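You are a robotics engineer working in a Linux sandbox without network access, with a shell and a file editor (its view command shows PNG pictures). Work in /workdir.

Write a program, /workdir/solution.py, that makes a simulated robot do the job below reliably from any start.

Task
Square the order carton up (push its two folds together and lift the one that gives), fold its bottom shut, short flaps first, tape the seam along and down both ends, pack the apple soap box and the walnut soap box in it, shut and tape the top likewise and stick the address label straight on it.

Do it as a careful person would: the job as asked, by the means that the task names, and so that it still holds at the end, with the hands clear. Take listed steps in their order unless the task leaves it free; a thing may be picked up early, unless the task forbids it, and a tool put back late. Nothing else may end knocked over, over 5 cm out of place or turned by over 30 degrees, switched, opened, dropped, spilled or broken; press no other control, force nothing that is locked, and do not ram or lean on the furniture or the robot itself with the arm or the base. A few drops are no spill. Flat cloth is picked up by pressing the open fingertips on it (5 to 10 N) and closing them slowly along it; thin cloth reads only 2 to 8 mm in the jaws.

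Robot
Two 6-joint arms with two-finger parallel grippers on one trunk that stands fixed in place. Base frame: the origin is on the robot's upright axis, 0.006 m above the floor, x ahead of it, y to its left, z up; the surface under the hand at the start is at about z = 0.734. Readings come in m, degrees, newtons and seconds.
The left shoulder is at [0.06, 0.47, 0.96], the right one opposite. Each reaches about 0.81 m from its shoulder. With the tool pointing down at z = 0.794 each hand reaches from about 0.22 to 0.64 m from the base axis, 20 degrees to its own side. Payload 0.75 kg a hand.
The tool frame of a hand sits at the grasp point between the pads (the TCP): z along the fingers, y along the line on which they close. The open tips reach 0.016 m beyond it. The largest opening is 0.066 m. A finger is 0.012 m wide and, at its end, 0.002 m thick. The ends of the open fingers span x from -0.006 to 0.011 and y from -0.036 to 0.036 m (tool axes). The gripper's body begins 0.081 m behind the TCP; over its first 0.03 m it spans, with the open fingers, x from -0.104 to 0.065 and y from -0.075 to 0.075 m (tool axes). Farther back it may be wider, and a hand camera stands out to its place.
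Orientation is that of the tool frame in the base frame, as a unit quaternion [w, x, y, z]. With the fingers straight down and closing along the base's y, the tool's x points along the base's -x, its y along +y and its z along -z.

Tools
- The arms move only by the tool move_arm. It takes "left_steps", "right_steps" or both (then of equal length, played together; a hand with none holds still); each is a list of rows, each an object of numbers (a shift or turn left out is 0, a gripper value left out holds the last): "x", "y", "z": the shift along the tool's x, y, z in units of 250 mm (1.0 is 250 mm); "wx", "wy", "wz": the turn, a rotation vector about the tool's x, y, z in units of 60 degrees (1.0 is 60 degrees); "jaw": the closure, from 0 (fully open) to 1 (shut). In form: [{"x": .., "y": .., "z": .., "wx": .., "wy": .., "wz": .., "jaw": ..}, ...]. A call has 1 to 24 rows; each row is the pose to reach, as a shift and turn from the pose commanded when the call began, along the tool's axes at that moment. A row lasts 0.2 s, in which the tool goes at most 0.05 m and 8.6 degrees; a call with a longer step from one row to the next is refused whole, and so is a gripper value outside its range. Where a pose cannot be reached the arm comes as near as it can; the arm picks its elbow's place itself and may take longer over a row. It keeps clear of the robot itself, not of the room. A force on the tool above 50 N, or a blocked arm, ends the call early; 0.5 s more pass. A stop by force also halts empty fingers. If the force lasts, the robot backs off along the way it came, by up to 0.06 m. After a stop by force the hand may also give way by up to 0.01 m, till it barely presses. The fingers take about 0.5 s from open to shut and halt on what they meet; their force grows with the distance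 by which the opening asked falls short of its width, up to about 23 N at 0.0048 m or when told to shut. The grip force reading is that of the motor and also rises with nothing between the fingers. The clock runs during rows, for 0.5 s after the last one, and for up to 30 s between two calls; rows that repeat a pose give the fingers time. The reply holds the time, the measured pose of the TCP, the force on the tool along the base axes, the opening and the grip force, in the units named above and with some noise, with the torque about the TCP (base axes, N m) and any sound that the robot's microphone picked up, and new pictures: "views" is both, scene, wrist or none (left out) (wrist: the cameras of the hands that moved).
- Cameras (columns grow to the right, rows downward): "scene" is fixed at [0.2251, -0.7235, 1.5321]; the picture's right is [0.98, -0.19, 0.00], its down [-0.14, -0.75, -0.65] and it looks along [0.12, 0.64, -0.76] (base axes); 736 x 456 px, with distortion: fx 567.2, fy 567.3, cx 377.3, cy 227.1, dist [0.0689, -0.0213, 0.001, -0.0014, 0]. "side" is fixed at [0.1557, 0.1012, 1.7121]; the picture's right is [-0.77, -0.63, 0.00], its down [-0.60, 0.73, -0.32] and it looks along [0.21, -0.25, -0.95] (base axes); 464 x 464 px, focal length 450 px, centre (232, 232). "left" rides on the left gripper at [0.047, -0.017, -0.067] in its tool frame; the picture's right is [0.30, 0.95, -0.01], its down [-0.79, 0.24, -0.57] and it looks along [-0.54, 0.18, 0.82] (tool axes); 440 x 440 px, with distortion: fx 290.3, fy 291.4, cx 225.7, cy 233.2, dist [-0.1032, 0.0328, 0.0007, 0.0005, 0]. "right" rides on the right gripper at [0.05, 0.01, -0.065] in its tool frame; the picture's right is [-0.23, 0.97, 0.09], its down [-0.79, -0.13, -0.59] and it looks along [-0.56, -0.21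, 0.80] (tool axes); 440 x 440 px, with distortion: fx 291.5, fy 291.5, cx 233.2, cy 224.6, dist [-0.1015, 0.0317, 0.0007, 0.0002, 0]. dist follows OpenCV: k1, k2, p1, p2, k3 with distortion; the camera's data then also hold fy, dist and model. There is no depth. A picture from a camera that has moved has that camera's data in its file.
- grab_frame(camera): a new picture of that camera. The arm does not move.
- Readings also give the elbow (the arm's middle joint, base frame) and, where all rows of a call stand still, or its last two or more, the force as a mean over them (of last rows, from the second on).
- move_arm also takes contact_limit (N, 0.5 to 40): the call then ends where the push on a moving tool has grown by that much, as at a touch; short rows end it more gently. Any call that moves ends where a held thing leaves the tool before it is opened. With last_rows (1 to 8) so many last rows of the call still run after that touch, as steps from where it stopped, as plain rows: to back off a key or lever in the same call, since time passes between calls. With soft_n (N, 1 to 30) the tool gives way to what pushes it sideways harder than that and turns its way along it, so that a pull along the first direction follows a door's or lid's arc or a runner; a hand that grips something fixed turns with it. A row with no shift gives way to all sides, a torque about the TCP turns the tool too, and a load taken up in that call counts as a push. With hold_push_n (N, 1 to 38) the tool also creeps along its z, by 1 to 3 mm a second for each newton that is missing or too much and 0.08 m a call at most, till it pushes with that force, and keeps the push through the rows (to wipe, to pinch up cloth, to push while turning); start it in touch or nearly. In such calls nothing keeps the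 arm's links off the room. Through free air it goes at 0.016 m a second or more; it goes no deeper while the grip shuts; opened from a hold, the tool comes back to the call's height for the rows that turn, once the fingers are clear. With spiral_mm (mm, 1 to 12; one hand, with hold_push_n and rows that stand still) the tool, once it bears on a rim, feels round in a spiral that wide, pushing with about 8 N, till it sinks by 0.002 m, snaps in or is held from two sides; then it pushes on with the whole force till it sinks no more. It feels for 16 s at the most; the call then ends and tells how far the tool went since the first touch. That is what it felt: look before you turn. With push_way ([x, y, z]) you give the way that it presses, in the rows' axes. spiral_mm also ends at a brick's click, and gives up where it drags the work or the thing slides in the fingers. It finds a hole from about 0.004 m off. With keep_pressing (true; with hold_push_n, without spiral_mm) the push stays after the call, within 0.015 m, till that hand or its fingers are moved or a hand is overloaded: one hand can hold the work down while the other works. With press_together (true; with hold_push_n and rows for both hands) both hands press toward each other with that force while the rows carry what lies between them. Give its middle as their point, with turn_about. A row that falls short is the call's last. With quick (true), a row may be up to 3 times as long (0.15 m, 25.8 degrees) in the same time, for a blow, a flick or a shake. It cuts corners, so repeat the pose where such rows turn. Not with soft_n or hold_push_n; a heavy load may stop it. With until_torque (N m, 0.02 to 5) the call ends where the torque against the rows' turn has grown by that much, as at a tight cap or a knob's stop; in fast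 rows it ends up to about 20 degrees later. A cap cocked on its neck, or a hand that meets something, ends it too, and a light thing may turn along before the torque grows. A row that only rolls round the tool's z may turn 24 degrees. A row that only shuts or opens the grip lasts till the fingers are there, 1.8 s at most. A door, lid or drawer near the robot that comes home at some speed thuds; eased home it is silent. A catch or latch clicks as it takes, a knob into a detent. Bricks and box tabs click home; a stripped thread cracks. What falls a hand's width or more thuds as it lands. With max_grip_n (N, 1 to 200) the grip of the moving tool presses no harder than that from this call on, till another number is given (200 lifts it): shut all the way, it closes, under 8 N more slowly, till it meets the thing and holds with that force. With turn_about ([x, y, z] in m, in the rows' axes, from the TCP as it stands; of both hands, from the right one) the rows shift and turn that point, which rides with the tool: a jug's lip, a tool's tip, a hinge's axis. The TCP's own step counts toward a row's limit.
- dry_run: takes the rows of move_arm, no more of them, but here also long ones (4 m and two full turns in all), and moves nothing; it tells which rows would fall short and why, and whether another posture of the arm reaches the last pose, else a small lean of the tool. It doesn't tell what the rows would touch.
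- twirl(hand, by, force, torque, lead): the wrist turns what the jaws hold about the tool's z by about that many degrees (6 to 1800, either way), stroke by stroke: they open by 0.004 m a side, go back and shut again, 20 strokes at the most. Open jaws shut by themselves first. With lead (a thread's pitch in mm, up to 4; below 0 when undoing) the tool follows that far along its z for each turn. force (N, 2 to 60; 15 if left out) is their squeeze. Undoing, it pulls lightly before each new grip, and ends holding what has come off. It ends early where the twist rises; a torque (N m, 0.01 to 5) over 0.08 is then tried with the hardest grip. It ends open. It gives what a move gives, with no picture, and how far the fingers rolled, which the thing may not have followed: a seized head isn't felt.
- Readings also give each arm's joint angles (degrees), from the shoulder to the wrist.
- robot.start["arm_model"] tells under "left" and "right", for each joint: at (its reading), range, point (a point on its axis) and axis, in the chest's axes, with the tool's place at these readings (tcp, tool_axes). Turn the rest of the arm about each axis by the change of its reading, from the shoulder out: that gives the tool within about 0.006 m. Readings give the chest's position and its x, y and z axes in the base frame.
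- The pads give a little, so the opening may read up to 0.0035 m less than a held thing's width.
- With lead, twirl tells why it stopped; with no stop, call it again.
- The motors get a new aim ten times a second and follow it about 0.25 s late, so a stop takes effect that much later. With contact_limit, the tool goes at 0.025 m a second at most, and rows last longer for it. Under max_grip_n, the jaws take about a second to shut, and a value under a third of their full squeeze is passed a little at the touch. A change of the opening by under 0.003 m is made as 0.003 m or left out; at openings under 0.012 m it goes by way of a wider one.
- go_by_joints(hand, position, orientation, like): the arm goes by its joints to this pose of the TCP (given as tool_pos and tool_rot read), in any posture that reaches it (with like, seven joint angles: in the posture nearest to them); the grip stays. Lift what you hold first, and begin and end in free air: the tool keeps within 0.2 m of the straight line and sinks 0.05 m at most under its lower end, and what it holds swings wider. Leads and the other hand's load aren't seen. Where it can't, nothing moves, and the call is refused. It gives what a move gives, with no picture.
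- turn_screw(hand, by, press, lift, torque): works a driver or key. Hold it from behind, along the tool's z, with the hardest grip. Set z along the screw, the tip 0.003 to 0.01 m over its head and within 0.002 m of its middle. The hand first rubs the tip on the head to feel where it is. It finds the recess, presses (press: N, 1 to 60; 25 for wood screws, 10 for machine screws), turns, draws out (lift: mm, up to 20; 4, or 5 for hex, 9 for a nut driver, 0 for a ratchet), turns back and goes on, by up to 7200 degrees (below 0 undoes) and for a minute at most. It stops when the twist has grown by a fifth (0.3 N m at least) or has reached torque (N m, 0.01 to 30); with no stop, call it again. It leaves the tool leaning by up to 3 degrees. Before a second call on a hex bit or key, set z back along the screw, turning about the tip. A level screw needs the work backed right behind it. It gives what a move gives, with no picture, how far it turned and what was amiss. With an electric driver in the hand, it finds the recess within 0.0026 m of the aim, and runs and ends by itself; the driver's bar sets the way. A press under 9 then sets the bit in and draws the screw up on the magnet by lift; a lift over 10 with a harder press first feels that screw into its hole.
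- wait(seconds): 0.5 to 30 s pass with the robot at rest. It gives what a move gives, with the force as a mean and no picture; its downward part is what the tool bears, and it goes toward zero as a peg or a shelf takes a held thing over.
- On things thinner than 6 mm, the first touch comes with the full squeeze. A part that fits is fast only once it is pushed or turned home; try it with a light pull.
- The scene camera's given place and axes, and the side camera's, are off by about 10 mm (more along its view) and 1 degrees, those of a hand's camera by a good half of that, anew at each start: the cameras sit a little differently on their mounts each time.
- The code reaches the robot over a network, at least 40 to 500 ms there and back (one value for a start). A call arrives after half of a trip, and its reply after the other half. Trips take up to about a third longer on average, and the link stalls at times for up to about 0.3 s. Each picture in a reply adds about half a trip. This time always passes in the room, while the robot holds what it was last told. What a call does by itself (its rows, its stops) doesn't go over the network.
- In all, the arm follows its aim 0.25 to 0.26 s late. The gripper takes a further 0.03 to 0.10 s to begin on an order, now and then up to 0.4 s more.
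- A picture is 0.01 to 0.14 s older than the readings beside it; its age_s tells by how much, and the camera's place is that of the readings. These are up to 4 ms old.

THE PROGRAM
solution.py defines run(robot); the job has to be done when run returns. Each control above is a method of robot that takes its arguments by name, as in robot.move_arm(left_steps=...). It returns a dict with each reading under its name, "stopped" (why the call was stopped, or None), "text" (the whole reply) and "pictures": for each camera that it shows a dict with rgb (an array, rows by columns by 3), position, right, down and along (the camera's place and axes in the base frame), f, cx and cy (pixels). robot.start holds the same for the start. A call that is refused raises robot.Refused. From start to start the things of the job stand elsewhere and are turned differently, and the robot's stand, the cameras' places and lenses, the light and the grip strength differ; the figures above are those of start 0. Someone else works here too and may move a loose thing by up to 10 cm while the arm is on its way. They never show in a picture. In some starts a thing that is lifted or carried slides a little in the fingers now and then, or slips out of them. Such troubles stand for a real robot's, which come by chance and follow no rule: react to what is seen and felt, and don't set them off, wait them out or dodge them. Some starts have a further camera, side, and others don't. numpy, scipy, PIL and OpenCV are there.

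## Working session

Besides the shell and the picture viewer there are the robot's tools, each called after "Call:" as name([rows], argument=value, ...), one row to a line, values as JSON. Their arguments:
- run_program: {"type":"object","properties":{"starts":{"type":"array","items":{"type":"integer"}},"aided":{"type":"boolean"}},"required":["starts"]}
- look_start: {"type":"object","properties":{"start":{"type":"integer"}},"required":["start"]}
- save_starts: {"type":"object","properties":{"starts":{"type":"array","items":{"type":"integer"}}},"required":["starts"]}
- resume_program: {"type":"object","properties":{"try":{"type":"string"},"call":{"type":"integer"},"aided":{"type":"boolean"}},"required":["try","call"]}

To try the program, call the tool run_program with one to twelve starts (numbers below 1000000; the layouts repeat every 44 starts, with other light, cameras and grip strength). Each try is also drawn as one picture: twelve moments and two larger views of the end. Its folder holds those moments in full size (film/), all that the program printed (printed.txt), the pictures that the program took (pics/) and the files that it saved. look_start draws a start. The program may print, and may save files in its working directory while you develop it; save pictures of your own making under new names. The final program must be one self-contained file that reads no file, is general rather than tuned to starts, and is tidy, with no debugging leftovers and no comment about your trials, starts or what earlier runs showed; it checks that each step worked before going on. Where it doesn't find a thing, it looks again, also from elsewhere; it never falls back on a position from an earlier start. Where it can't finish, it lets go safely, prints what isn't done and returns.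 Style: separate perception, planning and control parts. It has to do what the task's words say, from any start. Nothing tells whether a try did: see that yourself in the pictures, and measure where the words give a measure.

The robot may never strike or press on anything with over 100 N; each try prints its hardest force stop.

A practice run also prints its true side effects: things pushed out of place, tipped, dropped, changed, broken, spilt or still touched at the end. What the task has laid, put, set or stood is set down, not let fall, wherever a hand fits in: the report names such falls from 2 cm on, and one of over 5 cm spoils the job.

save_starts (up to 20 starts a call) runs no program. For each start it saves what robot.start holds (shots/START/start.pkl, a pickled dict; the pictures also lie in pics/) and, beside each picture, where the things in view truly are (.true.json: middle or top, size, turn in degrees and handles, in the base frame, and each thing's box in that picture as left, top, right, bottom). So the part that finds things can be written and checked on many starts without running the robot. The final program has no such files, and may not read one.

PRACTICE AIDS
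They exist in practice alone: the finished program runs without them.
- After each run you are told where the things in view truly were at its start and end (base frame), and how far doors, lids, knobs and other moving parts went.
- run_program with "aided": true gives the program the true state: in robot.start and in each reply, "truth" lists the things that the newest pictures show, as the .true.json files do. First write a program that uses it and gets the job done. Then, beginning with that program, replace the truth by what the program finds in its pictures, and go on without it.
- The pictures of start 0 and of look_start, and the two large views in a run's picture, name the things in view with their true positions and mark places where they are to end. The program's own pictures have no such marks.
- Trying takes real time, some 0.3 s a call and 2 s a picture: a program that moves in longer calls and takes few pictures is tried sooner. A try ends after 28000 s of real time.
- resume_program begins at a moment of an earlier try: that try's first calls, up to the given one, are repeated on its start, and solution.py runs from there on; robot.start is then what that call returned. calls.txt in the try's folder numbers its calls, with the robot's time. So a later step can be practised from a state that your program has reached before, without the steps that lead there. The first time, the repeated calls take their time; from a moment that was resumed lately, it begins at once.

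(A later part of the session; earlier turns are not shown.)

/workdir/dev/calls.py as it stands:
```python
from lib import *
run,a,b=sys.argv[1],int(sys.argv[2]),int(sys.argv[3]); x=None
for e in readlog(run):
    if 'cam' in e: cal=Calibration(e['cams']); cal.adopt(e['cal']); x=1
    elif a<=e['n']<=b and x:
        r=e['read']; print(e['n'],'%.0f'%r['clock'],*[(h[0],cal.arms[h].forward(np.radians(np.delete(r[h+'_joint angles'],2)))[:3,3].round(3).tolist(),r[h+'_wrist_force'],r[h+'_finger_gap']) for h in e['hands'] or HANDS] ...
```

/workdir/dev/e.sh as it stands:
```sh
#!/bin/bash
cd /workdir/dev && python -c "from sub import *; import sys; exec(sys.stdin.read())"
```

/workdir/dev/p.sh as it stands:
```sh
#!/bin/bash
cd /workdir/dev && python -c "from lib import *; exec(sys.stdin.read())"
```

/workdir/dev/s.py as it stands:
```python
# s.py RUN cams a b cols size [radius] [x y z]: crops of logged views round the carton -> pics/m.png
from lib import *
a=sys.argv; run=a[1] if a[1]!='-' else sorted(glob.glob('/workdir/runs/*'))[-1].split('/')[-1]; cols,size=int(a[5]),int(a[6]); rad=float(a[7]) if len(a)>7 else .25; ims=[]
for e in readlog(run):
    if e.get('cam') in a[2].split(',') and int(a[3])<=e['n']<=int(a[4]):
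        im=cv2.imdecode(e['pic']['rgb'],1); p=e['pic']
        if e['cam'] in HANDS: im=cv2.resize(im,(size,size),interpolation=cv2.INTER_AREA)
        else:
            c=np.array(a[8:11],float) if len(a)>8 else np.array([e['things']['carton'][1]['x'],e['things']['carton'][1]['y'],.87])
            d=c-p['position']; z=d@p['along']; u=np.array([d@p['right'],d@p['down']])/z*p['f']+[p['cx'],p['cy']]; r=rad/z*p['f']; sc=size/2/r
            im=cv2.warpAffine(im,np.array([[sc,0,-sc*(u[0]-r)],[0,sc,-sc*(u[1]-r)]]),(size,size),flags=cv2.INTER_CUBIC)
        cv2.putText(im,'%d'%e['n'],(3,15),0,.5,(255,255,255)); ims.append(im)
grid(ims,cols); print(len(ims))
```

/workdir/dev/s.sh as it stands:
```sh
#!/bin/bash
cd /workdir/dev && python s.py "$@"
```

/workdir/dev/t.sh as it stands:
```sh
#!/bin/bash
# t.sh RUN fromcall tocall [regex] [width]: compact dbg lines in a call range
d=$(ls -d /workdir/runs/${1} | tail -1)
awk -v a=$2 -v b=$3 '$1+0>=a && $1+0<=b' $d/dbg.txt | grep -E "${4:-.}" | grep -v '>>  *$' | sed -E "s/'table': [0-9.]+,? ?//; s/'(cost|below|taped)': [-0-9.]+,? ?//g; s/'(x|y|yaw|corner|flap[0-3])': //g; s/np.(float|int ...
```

Call:
run_program(starts=[24,9,6,12,19,3], aided=true)

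```text
start 24: the program ran to its end; ended at 278 s after 153 calls; force stops 0; side effects: none; picture: runs/080_start24/film.png
truly, at the start (base frame, m): order carton middle [0.346, -0.158, 0.74], turned -89.0 degrees; apple soap box middle [0.371, 0.052, 0.754], turned -1.0 degrees; order carton inside top [0.302, -0.159, 0.817], turned -89.0 degrees; walnut soap box middle [0.403, 0.244, 0.754], turned -90.0 degrees; address label middle [0.579, 0.07, 0.814], turned -106.0 degrees; order carton left wall middle [0.346, -0.123, 0.747], turned to 2.0 degrees (shut 90.0, open 0.0); order carton left top flap middle [0.43, -0.121, 0.747], turned to 0.0 degrees (shut 90.0, open 0.0); order carton front top flap middle [0.435, -0.156, 0.74], turned to 0.0 degrees (shut 90.0, open 0.0); order carton back wall middle [0.349, -0.308, 0.75], turned to 178.0 degrees (shut 90.0, open 0.0); order carton back top flap middle [0.438, -0.306, 0.75], turned to 0.0 degrees (shut 90.0, open 0.0); order carton left bottom flap middle [0.261, -0.124, 0.747], turned to 0.0 degrees (shut 90.0, open 0.0); order carton front bottom flap middle [0.257, -0.159, 0.74], turned to 0.0 degrees (shut 90.0, open 0.0); order carton right wall middle [0.349, -0.343, 0.743], turned to 2.0 degrees (shut 90.0, open 0.0); order carton back bottom flap middle [0.26, -0.309, 0.75], turned to 0.0 degrees (shut 90.0, open 0.0); order carton right top flap middle [0.434, -0.341, 0.743], turned to -0.0 degrees (shut 90.0, open 0.0); order carton right bottom flap middle [0.264, -0.344, 0.743], turned to -0.0 degrees (shut 90.0, open 0.0)
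truly, at the end (base frame, m): order carton middle [0.317, -0.079, 0.865], turned -69.0 degrees; apple soap box middle [0.285, 0.312, 0.754], turned 0.0 degrees; order carton inside top [0.389, -0.051, 0.91], turned -69.0 degrees; walnut soap box middle [0.402, 0.317, 0.754], turned -90.0 degrees; address label middle [0.579, 0.07, 0.814], turned -106.0 degrees; order carton left wall middle [0.348, 0.056, 0.865], turned to 92.2 degrees (shut 90.0, open 0.0); order carton right wall middle [0.428, -0.153, 0.865], turned to 92.2 degrees (shut 90.0, open 0.0); order carton left bottom flap middle [0.348, 0.056, 0.95], turned to 0.0 degrees (shut 90.0, open 0.0); order carton right bottom flap middle [0.427, -0.153, 0.95], turned to -0.0 degrees (shut 90.0, open 0.0); order carton left top flap middle [0.348, 0.056, 0.78], turned to 0.0 degrees (shut 90.0, open 0.0); order carton right top flap middle [0.427, -0.153, 0.78], turned to 0.0 degrees (shut 90.0, open 0.0); order carton back wall middle [0.458, -0.018, 0.865], turned to 87.8 degrees (shut 90.0, open 0.0); order carton back bottom flap middle [0.458, -0.018, 0.954], turned to 0.0 degrees (shut 90.0, open 0.0); order carton back top flap middle [0.458, -0.018, 0.776], turned to -0.0 degrees (shut 90.0, open 0.0); order carton front bottom flap middle [0.317, -0.079, 0.954], turned to 0.0 degrees (shut 90.0, open 0.0); order carton front top flap middle [0.317, -0.078, 0.776], turned to 0.6 degrees (shut 90.0, open 0.0)
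truly, parts that move: order carton left wall turns from 90 (shut) to 0 (open) degrees: 2 at the start, 2 to 135 on the way, 92.2 at the end; order carton left top flap turns from 90 (shut) to 0 (open) degrees: 0 at the start, 0 to 0 on the way, 0 at the end; order carton front top flap turns from 90 (shut) to 0 (open) degrees: 0 at the start, 0 to 0.6 on the way, 0.6 at the end; order carton back wall turns from 90 (shut) to 0 (open) degrees: 178 at the start, 45 to 178 on the way, 87.8 at the end; order carton back top flap turns from 90 (shut) to 0 (open) degrees: 0 at the start, 0 to 0 on the way, -0 at the end; order carton left bottom flap turns from 90 (shut) to 0 (open) degrees: 0 at the start, 0 to 0 on the way, 0 at the end; order carton front bottom flap turns from 90 (shut) to 0 (open) degrees: 0 at the start, 0 to 0 on the way, 0 at the end; order carton right wall turns from 90 (shut) to 0 (open) degrees: 2 at the start, 2 to 135 on the way, 92.2 at the end
clock 277 calls 153 cpu 34

start 9: the program ran to its end; ended at 416 s after 188 calls; force stops 0; side effects: none; picture: runs/080_start9/film.png
truly, at the start (base frame, m): order carton middle [0.3, -0.119, 0.746], turned -89.0 degrees; apple soap box middle [0.318, 0.194, 0.759], turned -1.0 degrees; order carton inside top [0.255, -0.119, 0.822], turned -89.0 degrees; walnut soap box middle [0.387, 0.096, 0.759], turned -13.0 degrees; address label middle [0.518, 0.086, 0.819], turned -118.0 degrees; order carton left wall middle [0.299, -0.083, 0.752], turned to 2.0 degrees (shut 90.0, open 0.0); order carton back wall middle [0.302, -0.268, 0.755], turned to 178.0 degrees (shut 90.0, open 0.0); order carton left top flap middle [0.384, -0.082, 0.752], turned to 0.0 degrees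 (shut 90.0, open 0.0); order carton front top flap middle [0.388, -0.117, 0.746], turned to 0.0 degrees (shut 90.0, open 0.0); label feeder middle [0.541, 0.073, 0.781], turned -118.0 degrees; order carton back top flap middle [0.391, -0.267, 0.755], turned to 0.0 degrees (shut 90.0, open 0.0); order carton left bottom flap middle [0.214, -0.085, 0.752], turned to 0.0 degrees (shut 90.0, open 0.0); order carton front bottom flap middle [0.211, -0.12, 0.746], turned to 0.0 degrees (shut 90.0, open 0.0); order carton back bottom flap middle [0.213, -0.27, 0.755], turned to 0.0 degrees (shut 90.0, open 0.0); order carton right wall middle [0.303, -0.304, 0.748], turned to 2.0 degrees (shut 90.0, open 0.0); order carton right top flap middle [0.388, -0.302, 0.748], turned to -0.0 degrees (shut 90.0, open 0.0)
truly, at the end (base frame, m): order carton middle [0.288, -0.08, 0.87], turned -67.0 degrees; apple soap box middle [0.321, 0.31, 0.759], turned -2.0 degrees; order carton inside top [0.358, -0.05, 0.915], turned -67.0 degrees; walnut soap box middle [0.44, 0.31, 0.759], turned -13.0 degrees; address label middle [0.518, 0.086, 0.819], turned -118.0 degrees; order carton left wall middle [0.316, 0.052, 0.87], turned to 88.9 degrees (shut 90.0, open 0.0); order carton right wall middle [0.403, -0.154, 0.87], turned to 88.9 degrees (shut 90.0, open 0.0); order carton left top flap middle [0.316, 0.052, 0.785], turned to 0.0 degrees (shut 90.0, open 0.0); order carton right bottom flap middle [0.402, -0.154, 0.955], turned to -0.0 degrees (shut 90.0, open 0.0); order carton left bottom flap middle [0.316, 0.052, 0.955], turned to 0.0 degrees (shut 90.0, open 0.0); order carton right top flap middle [0.402, -0.154, 0.785], turned to -0.0 degrees (shut 90.0, open 0.0);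 order carton back wall middle [0.43, -0.022, 0.87], turned to 91.1 degrees (shut 90.0, open 0.0); order carton back top flap middle [0.43, -0.022, 0.781], turned to 0.0 degrees (shut 90.0, open 0.0); order carton back bottom flap middle [0.43, -0.022, 0.959], turned to 0.0 degrees (shut 90.0, open 0.0); order carton front top flap middle [0.288, -0.08, 0.781], turned to 0.1 degrees (shut 90.0, open 0.0); order carton front bottom flap middle [0.288, -0.08, 0.959], turned to 0.1 degrees (shut 90.0, open 0.0)
truly, parts that move: order carton left wall turns from 90 (shut) to 0 (open) degrees: 2 at the start, 2 to 135 on the way, 88.9 at the end; order carton back wall turns from 90 (shut) to 0 (open) degrees: 178 at the start, 45 to 178 on the way, 91.1 at the end; order carton left top flap turns from 90 (shut) to 0 (open) degrees: 0 at the start, 0 to 0 on the way, 0 at the end; order carton front top flap turns from 90 (shut) to 0 (open) degrees: 0 at the start, 0 to 0.1 on the way, 0.1 at the end; order carton back top flap turns from 90 (shut) to 0 (open) degrees: 0 at the start, 0 to 0 on the way, 0 at the end; order carton left bottom flap turns from 90 (shut) to 0 (open) degrees: 0 at the start, 0 to 0 on the way, 0 at the end; order carton front bottom flap turns from 90 (shut) to 0 (open) degrees: 0 at the start, 0 to 0.1 on the way, 0.1 at the end; order carton back bottom flap turns from 90 (shut) to 0 (open) degrees: 0 at the start, 0 to 0 on the way, 0 at the end
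clock 413 calls 188 cpu 40

start 6: the program ran to its end; ended at 318 s after 176 calls; force stops 0; side effects: none; picture: runs/080_start6/film.png
truly, at the start (base frame, m): order carton middle [0.386, -0.133, 0.744], turned -97.0 degrees; apple soap box middle [0.368, 0.043, 0.757], turned -89.0 degrees; order carton inside top [0.342, -0.127, 0.82], turned -97.0 degrees; walnut soap box middle [0.308, 0.154, 0.757], turned 71.0 degrees; address label middle [0.511, 0.099, 0.817], turned -94.0 degrees; order carton left bottom flap middle [0.306, -0.087, 0.75], turned to 0.0 degrees (shut 90.0, open 0.0); order carton front bottom flap middle [0.298, -0.122, 0.744], turned to 0.0 degrees (shut 90.0, open 0.0); order carton left wall middle [0.391, -0.098, 0.75], turned to 2.0 degrees (shut 90.0, open 0.0); order carton back bottom flap middle [0.278, -0.27, 0.753], turned to 0.0 degrees (shut 90.0, open 0.0); order carton back wall middle [0.366, -0.282, 0.753], turned to 178.0 degrees (shut 90.0, open 0.0); order carton left top flap middle [0.475, -0.109, 0.75], turned to 0.0 degrees (shut 90.0, open 0.0); order carton front top flap middle [0.474, -0.145, 0.744], turned to 0.0 degrees (shut 90.0, open 0.0); order carton right bottom flap middle [0.278, -0.306, 0.746], turned to -0.0 degrees (shut 90.0, open 0.0); order carton right wall middle [0.362, -0.317, 0.746], turned to 2.0 degrees (shut 90.0, open 0.0); order carton back top flap middle [0.455, -0.293, 0.753], turned to 0.0 degrees (shut 90.0, open 0.0); label feeder middle [0.537, 0.097, 0.779], turned -94.0 degrees
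truly, at the end (base frame, m): order carton middle [0.293, -0.083, 0.868], turned -68.0 degrees; apple soap box middle [0.444, 0.308, 0.757], turned -133.0 degrees; order carton inside top [0.364, -0.054, 0.913], turned -68.0 degrees; walnut soap box middle [0.325, 0.308, 0.757], turned 72.0 degrees; address label middle [0.511, 0.099, 0.817], turned -94.0 degrees; order carton left wall middle [0.323, 0.05, 0.868], turned to 90.5 degrees (shut 90.0, open 0.0); order carton right wall middle [0.406, -0.157, 0.868], turned to 90.5 degrees (shut 90.0, open 0.0); order carton left bottom flap middle [0.323, 0.05, 0.953], turned to 0.0 degrees (shut 90.0, open 0.0); order carton right bottom flap middle [0.406, -0.157, 0.953], turned to -0.0 degrees (shut 90.0, open 0.0); order carton left top flap middle [0.323, 0.05, 0.784], turned to 0.0 degrees (shut 90.0, open 0.0); order carton right top flap middle [0.406, -0.157, 0.784], turned to -0.0 degrees (shut 90.0, open 0.0); order carton back wall middle [0.435, -0.024, 0.868], turned to 89.5 degrees (shut 90.0, open 0.0); order carton back bottom flap middle [0.435, -0.024, 0.957], turned to 0.0 degrees (shut 90.0, open 0.0); order carton front bottom flap middle [0.293, -0.083, 0.957], turned to 0.1 degrees (shut 90.0, open 0.0); order carton back top flap middle [0.435, -0.024, 0.78], turned to 0.4 degrees (shut 90.0, open 0.0); order carton front top flap middle [0.293, -0.083, 0.78], turned to -0.0 degrees (shut 90.0, open 0.0)
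truly, parts that move: order carton left bottom flap turns from 90 (shut) to 0 (open) degrees: 0 at the start, 0 to 0 on the way, 0 at the end; order carton front bottom flap turns from 90 (shut) to 0 (open) degrees: 0 at the start, 0 to 0.1 on the way, 0.1 at the end; order carton left wall turns from 90 (shut) to 0 (open) degrees: 2 at the start, 2 to 135 on the way, 90.5 at the end; order carton back bottom flap turns from 90 (shut) to 0 (open) degrees: 0 at the start, 0 to 0 on the way, 0 at the end; order carton back wall turns from 90 (shut) to 0 (open) degrees: 178 at the start, 45 to 178 on the way, 89.5 at the end; order carton left top flap turns from 90 (shut) to 0 (open) degrees: 0 at the start, 0 to 0 on the way, 0 at the end; order carton front top flap turns from 90 (shut) to 0 (open) degrees: 0 at the start, 0 to 0 on the way, -0 at the end; order carton right bottom flap turns from 90 (shut) to 0 (open) degrees: -0 at the start, -0 to -0 on the way, -0 at the end
clock 318 calls 176 cpu 35

start 12: the program ran to its end; ended at 352 s after 184 calls; force stops 0; side effects: none; picture: runs/080_start12/film.png
truly, at the start (base frame, m): order carton middle [0.419, -0.273, 0.732], turned -76.0 degrees; apple soap box middle [0.407, 0.004, 0.745], turned 90.0 degrees; order carton inside top [0.376, -0.283, 0.808], turned -76.0 degrees; walnut soap box middle [0.506, 0.127, 0.745], turned -142.0 degrees; address label middle [0.602, 0.031, 0.805], turned -81.0 degrees; order carton left wall middle [0.411, -0.238, 0.738], turned to 2.0 degrees (shut 90.0, open 0.0); order carton left bottom flap middle [0.328, -0.259, 0.738], turned to 0.0 degrees (shut 90.0, open 0.0); order carton front bottom flap middle [0.333, -0.294, 0.732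], turned to 0.0 degrees (shut 90.0, open 0.0); order carton left top flap middle [0.493, -0.218, 0.738], turned to 0.0 degrees (shut 90.0, open 0.0); order carton front top flap middle [0.505, -0.251, 0.732], turned to 0.0 degrees (shut 90.0, open 0.0); order carton back wall middle [0.455, -0.418, 0.741], turned to 178.0 degrees (shut 90.0, open 0.0); order carton back bottom flap middle [0.369, -0.439, 0.741], turned to 0.0 degrees (shut 90.0, open 0.0); order carton back top flap middle [0.541, -0.397, 0.741], turned to 0.0 degrees (shut 90.0, open 0.0); red tape gun middle [0.433, -0.607, 0.759], turned -27.0 degrees; carton leaflet middle [0.744, -0.47, 0.863], turned -88.0 degrees; label feeder middle [0.628, 0.035, 0.767], turned -81.0 degrees
truly, at the end (base frame, m): order carton middle [0.312, -0.079, 0.856], turned -67.0 degrees; apple soap box middle [0.401, 0.317, 0.745], turned 89.0 degrees; order carton inside top [0.382, -0.049, 0.901], turned -67.0 degrees; walnut soap box middle [0.56, 0.281, 0.745], turned -142.0 degrees; address label middle [0.602, 0.031, 0.805], turned -81.0 degrees; order carton right wall middle [0.427, -0.153, 0.856], turned to 89.2 degrees (shut 90.0, open 0.0); order carton left wall middle [0.339, 0.053, 0.856], turned to 89.2 degrees (shut 90.0, open 0.0); order carton right bottom flap middle [0.427, -0.153, 0.941], turned to -0.0 degrees (shut 90.0, open 0.0); order carton left bottom flap middle [0.339, 0.053, 0.941], turned to 0.0 degrees (shut 90.0, open 0.0); order carton left top flap middle [0.339, 0.053, 0.772], turned to 0.0 degrees (shut 90.0, open 0.0); order carton right top flap middle [0.427, -0.153, 0.772], turned to -0.0 degrees (shut 90.0, open 0.0); order carton back wall middle [0.454, -0.021, 0.856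], turned to 90.8 degrees (shut 90.0, open 0.0); order carton back bottom flap middle [0.454, -0.021, 0.945], turned to 0.0 degrees (shut 90.0, open 0.0); order carton back top flap middle [0.454, -0.021, 0.768], turned to 0.1 degrees (shut 90.0, open 0.0); order carton front bottom flap middle [0.312, -0.079, 0.945], turned to 0.7 degrees (shut 90.0, open 0.0); order carton front top flap middle [0.312, -0.079, 0.768], turned to 0.0 degrees (shut 90.0, open 0.0)
truly, parts that move: order carton left wall turns from 90 (shut) to 0 (open) degrees: 2 at the start, 2 to 135 on the way, 89.2 at the end; order carton left bottom flap turns from 90 (shut) to 0 (open) degrees: 0 at the start, 0 to 0 on the way, 0 at the end; order carton front bottom flap turns from 90 (shut) to 0 (open) degrees: 0 at the start, 0 to 0.7 on the way, 0.7 at the end; order carton left top flap turns from 90 (shut) to 0 (open) degrees: 0 at the start, 0 to 0 on the way, 0 at the end; order carton front top flap turns from 90 (shut) to 0 (open) degrees: 0 at the start, 0 to 0 on the way, 0 at the end; order carton back wall turns from 90 (shut) to 0 (open) degrees: 178 at the start, 45 to 178 on the way, 90.8 at the end; order carton back bottom flap turns from 90 (shut) to 0 (open) degrees: 0 at the start, 0 to 0 on the way, 0 at the end; order carton back top flap turns from 90 (shut) to 0 (open) degrees: 0 at the start, 0 to 0.1 on the way, 0.1 at the end
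clock 350 calls 184 cpu 34

start 19: the program ran to its end; ended at 305 s after 175 calls; force stops 0; side effects: none; picture: runs/080_start19/film.png
truly, at the start (base frame, m): order carton middle [0.421, -0.115, 0.733], turned -71.0 degrees; apple soap box middle [0.374, 0.269, 0.746], turned -87.0 degrees; order carton inside top [0.379, -0.13, 0.81], turned -71.0 degrees; walnut soap box middle [0.372, 0.069, 0.746], turned -80.0 degrees; address label middle [0.484, 0.128, 0.806], turned -99.0 degrees; order carton left wall middle [0.409, -0.082, 0.739], turned to 2.0 degrees (shut 90.0, open 0.0); order carton left bottom flap middle [0.329, -0.11, 0.739], turned to 0.0 degrees (shut 90.0, open 0.0); order carton front bottom flap middle [0.337, -0.145, 0.733], turned to 0.0 degrees (shut 90.0, open 0.0); order carton back wall middle [0.47, -0.257, 0.742], turned to 178.0 degrees (shut 90.0, open 0.0); order carton back bottom flap middle [0.387, -0.286, 0.742], turned to 0.0 degrees (shut 90.0, open 0.0); order carton left top flap middle [0.489, -0.054, 0.739], turned to 0.0 degrees (shut 90.0, open 0.0); order carton front top flap middle [0.504, -0.086, 0.733], turned to 0.0 degrees (shut 90.0, open 0.0); label feeder middle [0.509, 0.124, 0.769], turned -99.0 degrees; order carton back top flap middle [0.554, -0.227, 0.742], turned to 0.0 degrees (shut 90.0, open 0.0); carton leaflet middle [0.809, -0.079, 0.864], turned -102.0 degrees
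truly, at the end (base frame, m): order carton middle [0.296, -0.087, 0.858], turned -61.0 degrees; apple soap box middle [0.362, 0.314, 0.746], turned -87.0 degrees; order carton inside top [0.363, -0.05, 0.902], turned -61.0 degrees; walnut soap box middle [0.481, 0.316, 0.746], turned -80.0 degrees; address label middle [0.484, 0.128, 0.806], turned -99.0 degrees; order carton left wall middle [0.309, 0.05, 0.858], turned to 91.8 degrees (shut 90.0, open 0.0); order carton right wall middle [0.416, -0.146, 0.858], turned to 91.8 degrees (shut 90.0, open 0.0); order carton right bottom flap middle [0.416, -0.146, 0.943], turned to -0.0 degrees (shut 90.0, open 0.0); order carton left bottom flap middle [0.309, 0.05, 0.943], turned to 0.0 degrees (shut 90.0, open 0.0); order carton left top flap middle [0.309, 0.05, 0.773], turned to 0.0 degrees (shut 90.0, open 0.0); order carton right top flap middle [0.416, -0.146, 0.773], turned to -0.0 degrees (shut 90.0, open 0.0); order carton back wall middle [0.429, -0.009, 0.858], turned to 88.2 degrees (shut 90.0, open 0.0); order carton back bottom flap middle [0.429, -0.009, 0.947], turned to 0.0 degrees (shut 90.0, open 0.0); order carton front bottom flap middle [0.296, -0.087, 0.947], turned to 0.2 degrees (shut 90.0, open 0.0); order carton back top flap middle [0.428, -0.009, 0.769], turned to 0.5 degrees (shut 90.0, open 0.0); order carton front top flap middle [0.296, -0.087, 0.769], turned to 0.0 degrees (shut 90.0, open 0.0)
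truly, parts that move: order carton left wall turns from 90 (shut) to 0 (open) degrees: 2 at the start, 2 to 135 on the way, 91.8 at the end; order carton left bottom flap turns from 90 (shut) to 0 (open) degrees: 0 at the start, 0 to 0 on the way, 0 at the end; order carton front bottom flap turns from 90 (shut) to 0 (open) degrees: 0 at the start, 0 to 0.2 on the way, 0.2 at the end; order carton back wall turns from 90 (shut) to 0 (open) degrees: 178 at the start, 45 to 178 on the way, 88.2 at the end; order carton back bottom flap turns from 90 (shut) to 0 (open) degrees: 0 at the start, 0 to 0 on the way, 0 at the end; order carton left top flap turns from 90 (shut) to 0 (open) degrees: 0 at the start, 0 to 0 on the way, 0 at the end; order carton front top flap turns from 90 (shut) to 0 (open) degrees: 0 at the start, 0 to 0 on the way, 0 at the end; order carton back top flap turns from 90 (shut) to 0 (open) degrees: 0 at the start, 0 to 0.5 on the way, 0.5 at the end
clock 305 calls 175 cpu 36

start 3: the program ran to its end; ended at 276 s after 152 calls; force stops 0; side effects: none; picture: runs/080_start3/film.png
truly, at the start (base frame, m): order carton middle [0.403, -0.085, 0.739], turned -82.0 degrees; apple soap box middle [0.366, 0.352, 0.752], turned -157.0 degrees; order carton inside top [0.359, -0.091, 0.816], turned -82.0 degrees; walnut soap box middle [0.364, 0.217, 0.752], turned 119.0 degrees; address label middle [0.533, 0.14, 0.813], turned -75.0 degrees; order carton left bottom flap middle [0.314, -0.062, 0.746], turned to 0.0 degrees (shut 90.0, open 0.0); order carton left wall middle [0.398, -0.05, 0.746], turned to 2.0 degrees (shut 90.0, open 0.0); order carton front bottom flap middle [0.316, -0.098, 0.739], turned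 to 0.0 degrees (shut 90.0, open 0.0); order carton left top flap middle [0.482, -0.038, 0.746], turned to 0.0 degrees (shut 90.0, open 0.0); order carton front top flap middle [0.491, -0.072, 0.739], turned to 0.0 degrees (shut 90.0, open 0.0); order carton back bottom flap middle [0.337, -0.246, 0.748], turned to 0.0 degrees (shut 90.0, open 0.0); order carton back wall middle [0.425, -0.233, 0.748], turned to 178.0 degrees (shut 90.0, open 0.0); label feeder middle [0.558, 0.146, 0.775], turned -75.0 degrees; order carton right bottom flap middle [0.346, -0.28, 0.742], turned to -0.0 degrees (shut 90.0, open 0.0); order carton right wall middle [0.43, -0.268, 0.742], turned to 2.0 degrees (shut 90.0, open 0.0); order carton back top flap middle [0.513, -0.22, 0.748], turned to 0.0 degrees (shut 90.0, open 0.0)
truly, at the end (base frame, m): order carton middle [0.318, -0.08, 0.864], turned -70.0 degrees; apple soap box middle [0.366, 0.352, 0.752], turned -157.0 degrees; order carton inside top [0.39, -0.054, 0.909], turned -70.0 degrees; walnut soap box middle [0.522, 0.306, 0.752], turned 73.0 degrees; address label middle [0.533, 0.14, 0.813], turned -75.0 degrees; order carton left wall middle [0.351, 0.055, 0.864], turned to 93.0 degrees (shut 90.0, open 0.0); order carton right wall middle [0.427, -0.155, 0.864], turned to 93.0 degrees (shut 90.0, open 0.0); order carton left bottom flap middle [0.351, 0.055, 0.949], turned to 0.0 degrees (shut 90.0, open 0.0); order carton right bottom flap middle [0.427, -0.155, 0.949], turned to -0.0 degrees (shut 90.0, open 0.0); order carton left top flap middle [0.351, 0.055, 0.779], turned to 0.0 degrees (shut 90.0, open 0.0); order carton right top flap middle [0.427, -0.155, 0.779], turned to -0.0 degrees (shut 90.0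, open 0.0); order carton back wall middle [0.46, -0.02, 0.864], turned to 87.0 degrees (shut 90.0, open 0.0); order carton back bottom flap middle [0.46, -0.02, 0.953], turned to 0.0 degrees (shut 90.0, open 0.0); order carton back top flap middle [0.46, -0.02, 0.775], turned to 0.2 degrees (shut 90.0, open 0.0); order carton front bottom flap middle [0.318, -0.08, 0.953], turned to 0.0 degrees (shut 90.0, open 0.0); order carton front top flap middle [0.318, -0.08, 0.775], turned to 0.1 degrees (shut 90.0, open 0.0)
truly, parts that move: order carton left bottom flap turns from 90 (shut) to 0 (open) degrees: 0 at the start, 0 to 0 on the way, 0 at the end; order carton left wall turns from 90 (shut) to 0 (open) degrees: 2 at the start, 2 to 135 on the way, 93 at the end; order carton front bottom flap turns from 90 (shut) to 0 (open) degrees: 0 at the start, 0 to 0 on the way, 0 at the end; order carton left top flap turns from 90 (shut) to 0 (open) degrees: 0 at the start, 0 to 0 on the way, 0 at the end; order carton front top flap turns from 90 (shut) to 0 (open) degrees: 0 at the start, 0 to 0.1 on the way, 0.1 at the end; order carton back bottom flap turns from 90 (shut) to 0 (open) degrees: 0 at the start, 0 to 0 on the way, 0 at the end; order carton back wall turns from 90 (shut) to 0 (open) degrees: 178 at the start, 45 to 178 on the way, 87 at the end; order carton right bottom flap turns from 90 (shut) to 0 (open) degrees: -0 at the start, -0 to -0 on the way, -0 at the end
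clock 276 calls 152 cpu 33
```

```bash
cd /workdir && for s in 24 9 6 12 19 3; do echo "== $s"; n=$(grep '===== 2' runs/080_start$s/dbg.txt | cut -d' ' -f1); dev/t.sh 080_start$s $n 999 'square the carton up a|wider|>>|TROUBLE|! ' 110 | tr '\n' '|' | cut -c1-900; echo; done
```

```text
== 24
122 -- wider -.002|124 >> lw=40 [.35 -.15 .74] -90.0 0)|130 >> lw=135 [.354 -.183 .74] -90.0 0)|135 >> lw=88 [.348 -.194 .74] -90.0 0)|

== 9
149 -- wider .0|151 >> lw=40 [.353 -.137 .746] -86.0 0)|157 >> lw=135 [.36 -.194 .746] -88.0 0)|162 >> lw=92 [.361 -.223 .746] -87.0 0)|

== 6
120 -- wider -.017|122 >> [.385 -.139 .744] -97.0 0)|143 -- wider .003|145 >> lw=37 [.388 -.132 .746] -98.0 1)|151 >> lw=135 [.382 -.185 .744] -97.0 0)|156 >> lw=88 [.374 -.198 .744] -97.0 0)|

== 12
127 -- wider -.013|129 >> [.417 -.264 .732] -76.0 0)|152 -- wider -.004|154 >> lw=40 [.416 -.255 .732] -77.0 0)|160 >> lw=135 [.415 -.258 .732] -77.0 0)|165 >> lw=80 [.415 -.259 .732] -77.0 0)|

== 19
135 -- wider -.001|137 >> lw=41 [.396 -.132 .733] -85.0 0)|143 >> lw=135 [.408 -.181 .733] -86.0 0)|148 >> lw=91 [.403 -.207 .733] -85.0 0)|

== 3
118 -- wider .006|120 >> lw=34 [.408 -.096 .743] -85.0 2)|126 >> lw=135 [.422 -.159 .739] -88.0 0)|131 >> lw=88 [.417 -.169 .739] -88.0 0)|
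```

```bash
cd /workdir && dev/e.sh <<'EOF'
sub(85, '''            if flat and abs(wider) > 0.013:  # the pad has lifted the whole carton, or has slid over it
                raised += 0.002 * np.sign(wider)
''', '''            raised += 0.002 * np.sign(wider)
            if flat and not -0.009 < wider < 0.013:  # the pad has slid over the carton, or has lifted all of it
''')
sub(65, '(0.0011 + raised)', '(0.0004 + raised)')
EOF
cat src/66_skills2.py | sed -n 1,175p
```

```text
def wall_for(hand, carton, walls):
    """Of two opposite walls, the one on this hand's side."""
    return max(walls, key=lambda wall: carton.walls()[wall, 1, 1] * Arm(hand).sign)


def handling(carton, styles, goal, turn=0, height=0.0, higher=0.0):
    """The open fingertips squeeze the end walls and bring the carton to the goal: along the table, or else lifted to a
    height and turned over about the line between them.

    A hand's style is the slant of the line through its two fingertips, and its tilt about that line at the start and
    at the end; tilted by more than some 15 degrees, fingertips still push, but don't grip.
    Phases: squeeze; lift; turn; set down; off.
    """
    slack = 0.0
    if isinstance(carton, LyingCarton):  # the squeeze brings leaning walls upright
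        slack, carton = 0.8 * WIDTH * abs(cos(carton.corner)), carton.changed(corner=90)
    middle, place, axis, solids, grips = carton.middle[:3, 3], goal.middle[:3, 3], seam_of(carton)[1], carton.solids(), []
    wanted = (0.1 + goal.table - np.array([middle[2], place[2]])).clip(0, (0.018, 0.012) if turn else (0.027, 0))
    for hand, (slant, *tilts) in styles.items():  # off the middle of the wall, where the hand would be too near the table
        raised = (wanted + (0, higher * (1 - 0.5 * abs(sin(slant))))) @ [UP, UP @ rotation(axis, turn)]
        wall = shifted(carton.walls()[wall_for(hand, carton, SHORT)], raised)
        grips.append((wall @ pose(-0.004 * Y, spin(1, np.radians(slant)) @ axes(Y, X)), tilts))
    swivel = azimuth(seam_of(goal)[1]) - azimuth(axis)

    def key(part, above=0.0, clear=0.0, high=0.0):
        turned_over = about(middle, UP, part * swivel) @ about(middle, axis, part * turn)
        lift = carton.table + max(above - solids.at(turned_over).corners()[..., 2].min(), high - middle[2])
        moved, T = shifted(turned_over, part * (place - middle) * [1, 1, 0] + lift * UP), []
        for grip, tilts in grips:
            tilt = np.interp(part, (0, 1), tilts)
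            T.append(moved @ backed(backed(grip, clear + 0.007 * abs(sin(tilt))) @ pose(R=spin(1, np.radians(tilt))), TIP))
        return dict(T=T, force=[(moved @ grip)[:3, 2] * (0 if clear else 12 if turn else 9) for grip, _ in grips], work=solids.at(moved))

    cost = goal.cost + height + 10 * higher + sum((first ** 2 + last ** 2) / 3000 + 0.3 * abs(sin(slant)) for slant, first, last in styles.values())
    motion = Motion(styles, gap=0.056 if turn else OPEN, **key(0, clear=0.025 + slack), cost=cost)
    motion.to(**key(0, clear=0.003), step=0.01).to(**key(0), rows=6).to(rows=2).then()
    above = 0.025 * bool(turn)
    motion.to(**key(0, above), step=0.005).then()
    for part in np.linspace(0, 1, abs(turn) // 20 + 3):
        motion.to(**key(part, above, high=height), step=0.01, turn=4 if turn else 2.5)
    motion.then().to(**key(1, above), step=0.01).to(**key(1, 0.001), step=0.004).then()
    return motion.to(**key(1, clear=0.002), rows=6).to(**key(1, clear=0.025), step=0.012)


LIFTING = dict(make=handling, styles=list(product((0, 40, 140, 180, 220, 320), (-9, 9), (-9, 9))), height=(0.15, 0.21))
STANDING_UP = dict(LIFTING, turn=[90], higher=(0, 0.028))
PUSHING = dict(make=handling, styles=[(slant, way * first, way * last) for slant, way in product(np.add.outer((0, 180), spread(30, 15)).flat, (1, -1))
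                                      for first, last in product((12, 33, 52), repeat=2)])


def folding(carton, styles, flaps, hard=1.0):
    """A hand lays its outer pad on a flap and folds it in. The other one does the same with the opposite flap, or else
    backs that wall up with its shut fingers.

    The short flaps are pressed far into the carton, so that they spring back to level. A hand's style is its roll, and
    its lean outward and along the crease. Phases: down; begin to fold; fold; ease off.
    """
    short, gap = flaps[0] in SHORT, 0.034

    def key(angle, part=1.0, clear=0.0, above=0.0):
        T, forces, gaps = [], [], []
        bend = max(angle, min(*carton.flaps[list(flaps)], 85))
        lever = np.interp(bend, (100, 140), (0.05, 0.037)) if short else 0.054
        for hand, (roll, lean, sideways) in styles.items():
            wall = wall_for(hand, carton, SHORT if short else LONG)
            crease, inward, _, hinge = carton.hinges()[wall, :3].T
            onto, along = cos(bend) * inward - sin(bend) * UP, sin(bend) * inward + cos(bend) * UP
            force = part * hard * (0.2 if short else 0.36) / lever * (onto - 0.45 * cos(bend) * along * (len(flaps) == 1))
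            if wall in flaps:
                spot, lean = hinge + lever * along - (0.003 + clear) * onto, np.interp(bend, (100, 140), (lean, 2))
            else:
                spot, force = hinge + (0.012 if carton.flaps[wall] < 10 else -0.02) * UP - (0.006 + clear) * inward, max(force @ inward, 0) * inward
            R = rotation(np.cross(UP, crease) * np.sign(crease @ Y) * -Arm(hand).sign, sideways) @ axes(leaning(-inward, lean), roll * inward)
            gaps.append(gap * (wall in flaps))
            T.append(tool_at(spot + above * UP, R, -roll * gaps[-1] / 2))
            forces.append(force)
        return dict(T=T, force=forces, gap=gaps, work=carton.folded(flaps, bend).solids())

    motion = Motion(styles, **key(0, 0, 0.012, 0.05), cost=sum(0.01 * (lean + abs(sideways)) for _, lean, sideways in styles.values()))
    motion.to(**key(0, 0, 0.012), step=0.012).then().to(**key(0, 0), rows=3).to(**key(10), rows=5).to(**key(25), rows=3).then()
    for angle in range(30, 101 if short else 91, 10):
        motion.to(**key(angle), rows=2)
    if short:
        gap = 0.016
        for angle in (110, 125, 140, 152):
            motion.to(**key(angle), rows=3)
    motion.then()
    for angle, part in ((135, 0.6), (115, 0.3), (90, 0)) if short else ((70, 0.4), (52, 0)):
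        motion.to(**key(angle, part), rows=3)
    return motion.to(**key(angle, 0, 0.008)).by(0.055 * UP)


FOLDING = {SHORT: dict(make=folding, flaps=[SHORT], styles=list(product((1, -1), (20, 28), (0, -8, 8)))),
           **{(flap,): dict(make=folding, flaps=[(flap,)], styles=list(product((1, -1), (15, 30, 40), (0, 15, 30, 40)))) for flap in range(4)}}


def seam_of(carton):
    """The middle of the shut carton's top, and the way along its seam to the left."""
    return carton.middle[:3, 3] + (HEIGHT + CARD) / 2 * UP, carton.T[:3, 0] * np.sign(carton.T[1, 0])


def holding(carton, along, aside, lean, swing, roll):
    """The left fingertips press the carton's top down: astride the seam, or aside from it. Phases: on; off."""
    top, ahead = seam_of(carton)
    out = rotation(UP, -swing) @ ahead
    touch = tool_at(top + along * ahead + aside * np.cross(ahead, UP) + 0.007 * UP, axes(leaning(out, lean), roll * np.cross(out, UP)))
    motion = Motion("left", shifted(touch, (0.03 if aside else 0.075) * UP), 0.034 if aside else OPEN, carton.folded().solids(), cost=0.005 * lean)
    for angle in () if aside else (48, 60, 75):
        motion.to(shifted(touch, 0.058 * cos(angle) * UP), 2 * (WIDTH / 2 - 0.058 * sin(angle)), -10 * UP * (angle > 50), step=0.008, rows=3)
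    motion.to(touch, 0.034, step=0.008).to(force=-(10 if aside else 13) * UP, rows=4).then()
    return motion.to(force=0, rows=3).by(0.04 * UP, step=0.012)


HOLDING_ASTRIDE = dict(make=holding, along=[0.065], aside=[0], lean=(25, 37), swing=[0], roll=(1, -1))
HOLDING_ASIDE = dict(make=holding, along=(0, 0.03, 0.06), aside=[0.06], lean=(30, 40), swing=(70, 90, 110), roll=(1, -1))


def taking(thing, hand, grip, height, turn=0, cost=0.0):
    """The jaws may stand turned a little against the thing, which then gives way. Phases: down to it; up."""
    grasp = thing.T @ grip
    twisted = about(grasp[:3, 3], UP, turn)
    motion = Motion(hand, shifted(twisted @ grasp, min(height, 0.07) * UP), thing.gap, thing.solids()[:3], cost=cost + 0.05 * abs(turn))
    motion.grip, motion.breadth = grip, thing.breadth
    return motion.to(twisted @ grasp, step=0.012).then().by(height * UP, gap=0, step=0.008, carry=True)


def laying(thing, hand, grip):
    """Phases: down onto the table; up without it."""
    grasp = thing.T @ grip
    motion = Motion(hand, shifted(grasp, 0.05 * UP), 0, cost=thing.cost)
    motion.load[hand] = thing.solids().at(inverse(grasp)).grown(-0.008)
    return motion.to(shifted(grasp, 0.015 * UP), step=0.012).to(grasp, step=0.004).then().by(0.06 * UP, gap=thing.gap, step=0.012)


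def taking_gun(gun, lean, turn):
    return taking(gun, "right", HeldGun(lean).grip, 0.1, turn, 0.2 * abs(lean - 42))


def taping(carton, held, first, last, pull=1.2):
    """The roller starts on one end wall, goes up it, along the seam and down the other end wall, where the tape is cut.

    The handle's slope (from level and ahead) goes from first to last; pull is the force that unwinds the tape. The arm
    is so soft that the roller would leap over the edges, were it not eased off there.
    Phases: onto the wall; up it and over the edge; along a part of the seam; to its end and over the edge; down; cut; off.
    """
    (top, ahead), end, grip, solids = seam_of(carton), LENGTH / 2 + CARD, held.grip, carton.folded().solids()
    depth = 0.045 if carton.below else 0.052  # the top's tape stops short of the bottom's

    def key(along, down, facing, slope, press=0.0, drag=pull, clear=0.0):
        def direction(degrees):
            return cos(degrees) * ahead + sin(degrees) * UP

        R = axes(np.cross(UP, ahead), direction(slope + 90))
        gun = pose(top + along * ahead - down * UP + (0.0125 + clear) * direction(facing) - R @ Gun.roller, R)
        return dict(T=gun @ grip, force=drag * direction(facing - 90) - press * direction(facing), work=solids)

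    motion = Motion("right", gap=0, **key(-end, depth, 180, first, 0, 0, 0.03), cost=0.1 * (abs(first - 90) + abs(last - 28)))
    motion.load["right"] = held.solids()
    motion.to(**key(-end, depth, 180, first, 0, 0), step=0.008).to(**key(-end, depth, 180, first, 4, 0), rows=5).to(rows=2).then()
    motion.to(**key(-end, 0.012, 180, first, 4), step=0.006).to(**key(-end, 0.003, 180, first, 1.5), rows=5)
    motion.to(**key(0.005 - end, -0.002, 135, first, 0.5), rows=5).to(**key(0.008 - end, -0.002, 90, first), rows=4)
    motion.to(**key(0.022 - end, -0.001, 90, first), rows=4).then()
    motion.to(**key(0.024 - end, 0, 90, first, 5), rows=5).to(**key(-0.02, 0, 90, 85, 6), step=0.008).then()
    for part in np.arange(1, 9) / 8:
        motion.to(**key(-0.02 + part * (end + 0.005), 0, 90, 85 + part * (last - 85), 5.5 - part), rows=3)
    motion.to(**key(end, 0, 90, last, 2), rows=5).to(**key(end, 0, 45, last, 1), rows=4).then()
    motion.to(**key(end, 0.003, 0, last, 0.5), rows=5).to(**key(end, 0.012, 0, last, 2), rows=4)
    motion.to(**key(end, 0.022, 0, last, 4.5), rows=4).to(**key(end, depth, 0, last, 4.5), step=0.006).then()
    for slope in (35, 42, 49, 56):
        motion.to(**key(end, depth, 0, slope, 4.5, 0), turn=2)
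    return motion.then().to(**key(end, depth, 0, 56, 0, 0, 0.022), step=0.005).by(0.06 * UP)
```

```bash
cd /workdir && dev/t.sh 071_start27 239 256 ' [lr] \[' 120;  dev/t.sh 071_start27 330 999 'fold the fl|  spread|flaps|>>|! |roller' 150 | grep -v 'spread .00[0-3]' | cut -c1-130 | head -70
```

```text
248 l [.446 -.022 .98 ] err [10 12 -2] 1deg F [1.9 9.4 8.2] gap .035
248 r [.355 -.14 .939] err [3 1 1] 0deg F [-4.1 -4.4 .8] gap .0
252 l [.455 -.028 .945] err [40 32 11] 4deg F [4.4 7.0 19.9] gap .034
252 r [.354 -.142 .938] err [2 -1 -1] 0deg F [-2.4 -4.8 2.9] gap .0
339 spread .005
340 spread .005
345 fold the flaps styles: left: (1 15 40) right: (1 40 0) 1.873
363 >> Kbf=27 fbf=3 lbf=92 lw=87 rbf=92 [.38 -.13 .865] -44.0 90)
367 >> Kbf=90 lbf=92 lw=87 rbf=92 [.379 -.13 .865] -44.0 90)
372 flaps [55 89.178  94.103]
372 >> Kbf=52 lbf=92 lw=87 rbf=92 [.379 -.13 .865] -44.0 90)
372 fold the flaps styles: left: (1 30 30) right: (1 30 0) 1.47
389 >> Kbf=52 fbf=27 lbf=92 lw=88 rbf=92 [.377 -.131 .865] -44.0 90)
389 spread .0
393 >> Kbf=52 Ktf=4 fbf=90 ftf=-2 lbf=92 lw=88 rbf=92 [.38 -.127 .865] -44.0 90)
398 flaps [52.5 89.928 55 94.478]
398 >> Kbf=52 Ktf=2 fbf=52 lbf=92 lw=87 rbf=92 [.378 -.129 .865] -44.0 90)
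423 hold the flaps down along: .065 aside: 0 lean: 25 swing: 0 roll: 1 .399
439 ! rip rip
440 roller 1 [-79 19 -3] behind -.012 pull 1.2
441 ! rip rip rip
441 roller 2 [-16 21 -] behind -.004 pull 1.2
444 >> Kbf=90 fbf=90 ftf=3 lbf=93 lw=88 rbf=92 [.375 -.132 .865] -45.0 90)
451 ! rip rip rip
452 roller 3 [132  3] behind -.012 pull 1.2
453 ! rip rip
453 roller 4 [131 -48 2] behind .004 pull 1.2
454 ! snap
483 spread .005
484 spread .005
504 spread .004
505 spread .004
543 >> Kbf=90 fbf=90 lbf=90 lw=87 rbf=90 [.442 .002 .791] -73.0 90)
570 >> Kbf=90 fbf=90 lbf=90 lw=87 rbf=90 [.442 .002 .791] -73.0 90)
574 ===== 10 fold the tops short flaps
574 fold the flaps styles: left: (-1 20 0) right: (1 20 0) 2.362
597 >> Kbf=90 fbf=90 lbf=90 ltf=24 lw=87 rbf=90 rtf=26 [.442 .002 .791] -73.0 90)
597 spread .0
602 >> Kbf=90 fbf=90 lbf=90 ltf=155 lw=87 rbf=90 rtf=156 [.441 .003 .791] -73.0 90)
613 flaps [-.312 95 .75 92.5 ]
613 >> Kbf=90 fbf=90 lbf=90 ltf=93 lw=87 rbf=90 rtf=93 [.442 .003 .791] -73.0 90)
624 spread -.001
625 spread -.001
626 spread -.005
627 spread -.006
632 fold the flaps styles: left: (-1 15 15) right: (-1 40 15) 1.723
649 >> Kbf=90 Ktf=4 fbf=90 ftf=28 ltf=93 lw=87 rbf=90 rtf=93 [.446 -.014 .791] -45.0 90)
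649 spread -.002
653 >> Kbf=90 ftf=90 ltf=93 lw=87 rbf=90 rtf=93 [.447 -.013 .791] -44.0 90)
658 flaps [55 89.393  94.914]
658 >> Kbf=90 ftf=52 ltf=93 lw=87 rbf=90 rtf=93 [.447 -.013 .791] -44.0 90)
658 fold the flaps styles: left: (-1 30 15) right: (1 30 0) 1.048
676 >> Kbf=90 Ktf=25 ftf=52 ltf=92 lw=87 rbf=90 rtf=93 [.444 -.013 .791] -44.0 90)
676 spread -.001
680 >> Kbf=90 Ktf=90 ftf=52 ltf=92 lw=87 rbf=90 rtf=93 [.445 -.013 .791] -44.0 90)
685 flaps [52.5 88.502 55 93.624]
685 >> Kbf=90 Ktf=52 ftf=52 ltf=92 lw=87 rbf=90 rtf=93 [.445 -.013 .791] -44.0 90)
706 hold the flaps down along: .065 aside: 0 lean: 25 swing: 0 roll: 1 .332
723 ! rip
724 ! rip
724 roller 1 [-83 17 -2] behind -.009 pull 1.2
725 ! rip rip rip
725 roller 2 [-15 20 ] behind -.005 pull 1.2
728 >> Ktf=90 ftf=90 ltf=92 lw=87 rtf=95 [.445 -.013 .791] -44.0 90)
734 ! rip rip rip
735 ! rip
735 roller 3 [121 8 ] behind .001 pull 1.2
736 ! rip
736 roller 4 [93 -5 -2] behind .04 pull 1.2
737 roller 4 [91 -13 -1] behind .032 pull 3.2
738 roller 4 [91 -21 1] behind .024 pull 5.2
739 roller 4 [91 -29 5] behind .016 pull 7.2
740 roller 4 [92 -33 7] behind .012 pull 8.763
740 TROUBLE Trouble("the tape guns roller doesnt get on") [shut tape roll]
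```

```bash
cd /workdir && dev/t.sh 071_start27 690 999 'held|true mid|>>|see carton' 150; dev/t.sh 071_start27 400 440 'held|true mid' 150; python dev/calls.py 071_start27 731 741 | cut -c1-220; dev/p.sh <<'EOF'
import subprocess
ims=[]
for a,b,r,c in ((249,250,.13,(.43,-.05,.98)),(741,742,.2,(.45,-.03,.9))):
    subprocess.run(['/workdir/dev/s.sh','071_start27','scene,side',str(a),str(b),'2','560',str(r),*map(str,c)]); ims.append(cv2.imread('/workdir/pics/m.png'))
cv2.imwrite('/workdir/pics/m.png',np.vstack(ims))
EOF
```

```text
706 held -.035 .027 42.728 [array([.63 58 ]) array([.09 3 ]) array([.64 10 ])] 1.0
706 true middle [5 3 6]
710 see carton .398 -.065 136.6 93.4 52.4 87.9 53.2 93.2 agr [(.66 91) (.73 153) (.42 206)] res .86 err [3 7 1] .6
718 see carton .398 -.066 136.5 93.1 89.3 88.6 89.5 89.9 agr [(.53 67) (.68 152) (.29 130)] res .92 err [3 6 1] .5
728 >> Ktf=90 ftf=90 ltf=92 lw=87 rtf=95 [.445 -.013 .791] -44.0 90)
742 >> Ktf=90 ftf=90 ltf=92 lw=87 rtf=94 [.445 -.013 .791] -44.0 90)
745 >> Ktf=90 ftf=90 ltf=92 lw=87 rtf=94 [.445 -.013 .791] -44.0 90)
763 see carton .396 -.065 136.3 93.2 85.4 88.5 87.8 89.9 agr [(.6 273) (.54 281)] res .85 err [1 7 1] .3
789 held -.035 .029 42.175 [array([.69 68 ]) array([.81 6 ]) array([.68 11 ])] .5713
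789 true middle [4 2 7]
793 see carton .397 -.067 136.4 93.7 55.2 88.0 87.7 89.6 agr [(.6 99) (.61 151) (.33 171)] res .84 err [1 5 1] .4
801 see carton .397 -.068 136.4 94.0 91.2 90.9 91.0 89.9 agr [(.72 63) (.61 146) (.17 123)] res .74 err [ 6 1] .4
801 see carton .397 -.068 136.4 94.0 91.2 90.9 91.0 89.9 agr [(.72 63) (.61 146) (.17 123)] res .74 err [ 6 1] .4
423 held -.037 .027 42.598 [array([.73 54 ]) array([ ]) array([.8 14 ])] .5557
423 true middle [5 2 5]
731 1268 ('l', [0.402, 0.026, 0.891], [2.2, -0.8, 1.2], 0.0343) 
732 1269 ('l', [0.403, 0.026, 0.892], [-3.4, 3.0, 0.4], 0.0343) 
733 1271 ('l', [0.403, 0.028, 0.857], [-0.9, 1.2, 18.4], 0.0343) 
734 1277 ('r', [0.222, 0.103, 0.963], [1.4, -8.9, 3.5], 0.022) 
735 1279 ('r', [0.21, 0.118, 0.963], [0.3, -10.9, -0.8], 0.022) 
736 1283 ('r', [0.228, 0.112, 0.928], [-1.6, 2.1, 8.8], 0.0231) 
737 1284 ('r', [0.23, 0.111, 0.919], [-0.2, -3.4, 8.3], 0.0245) 
738 1285 ('r', [0.23, 0.11, 0.911], [0.7, -6.5, 8.3], 0.0262) 
739 1286 ('r', [0.23, 0.108, 0.904], [1.6, -2.0, 9.4], 0.028) 
740 1287 ('r', [0.229, 0.108, 0.902], [1.3, 2.7, 10.2], 0.029) 
2
2
```

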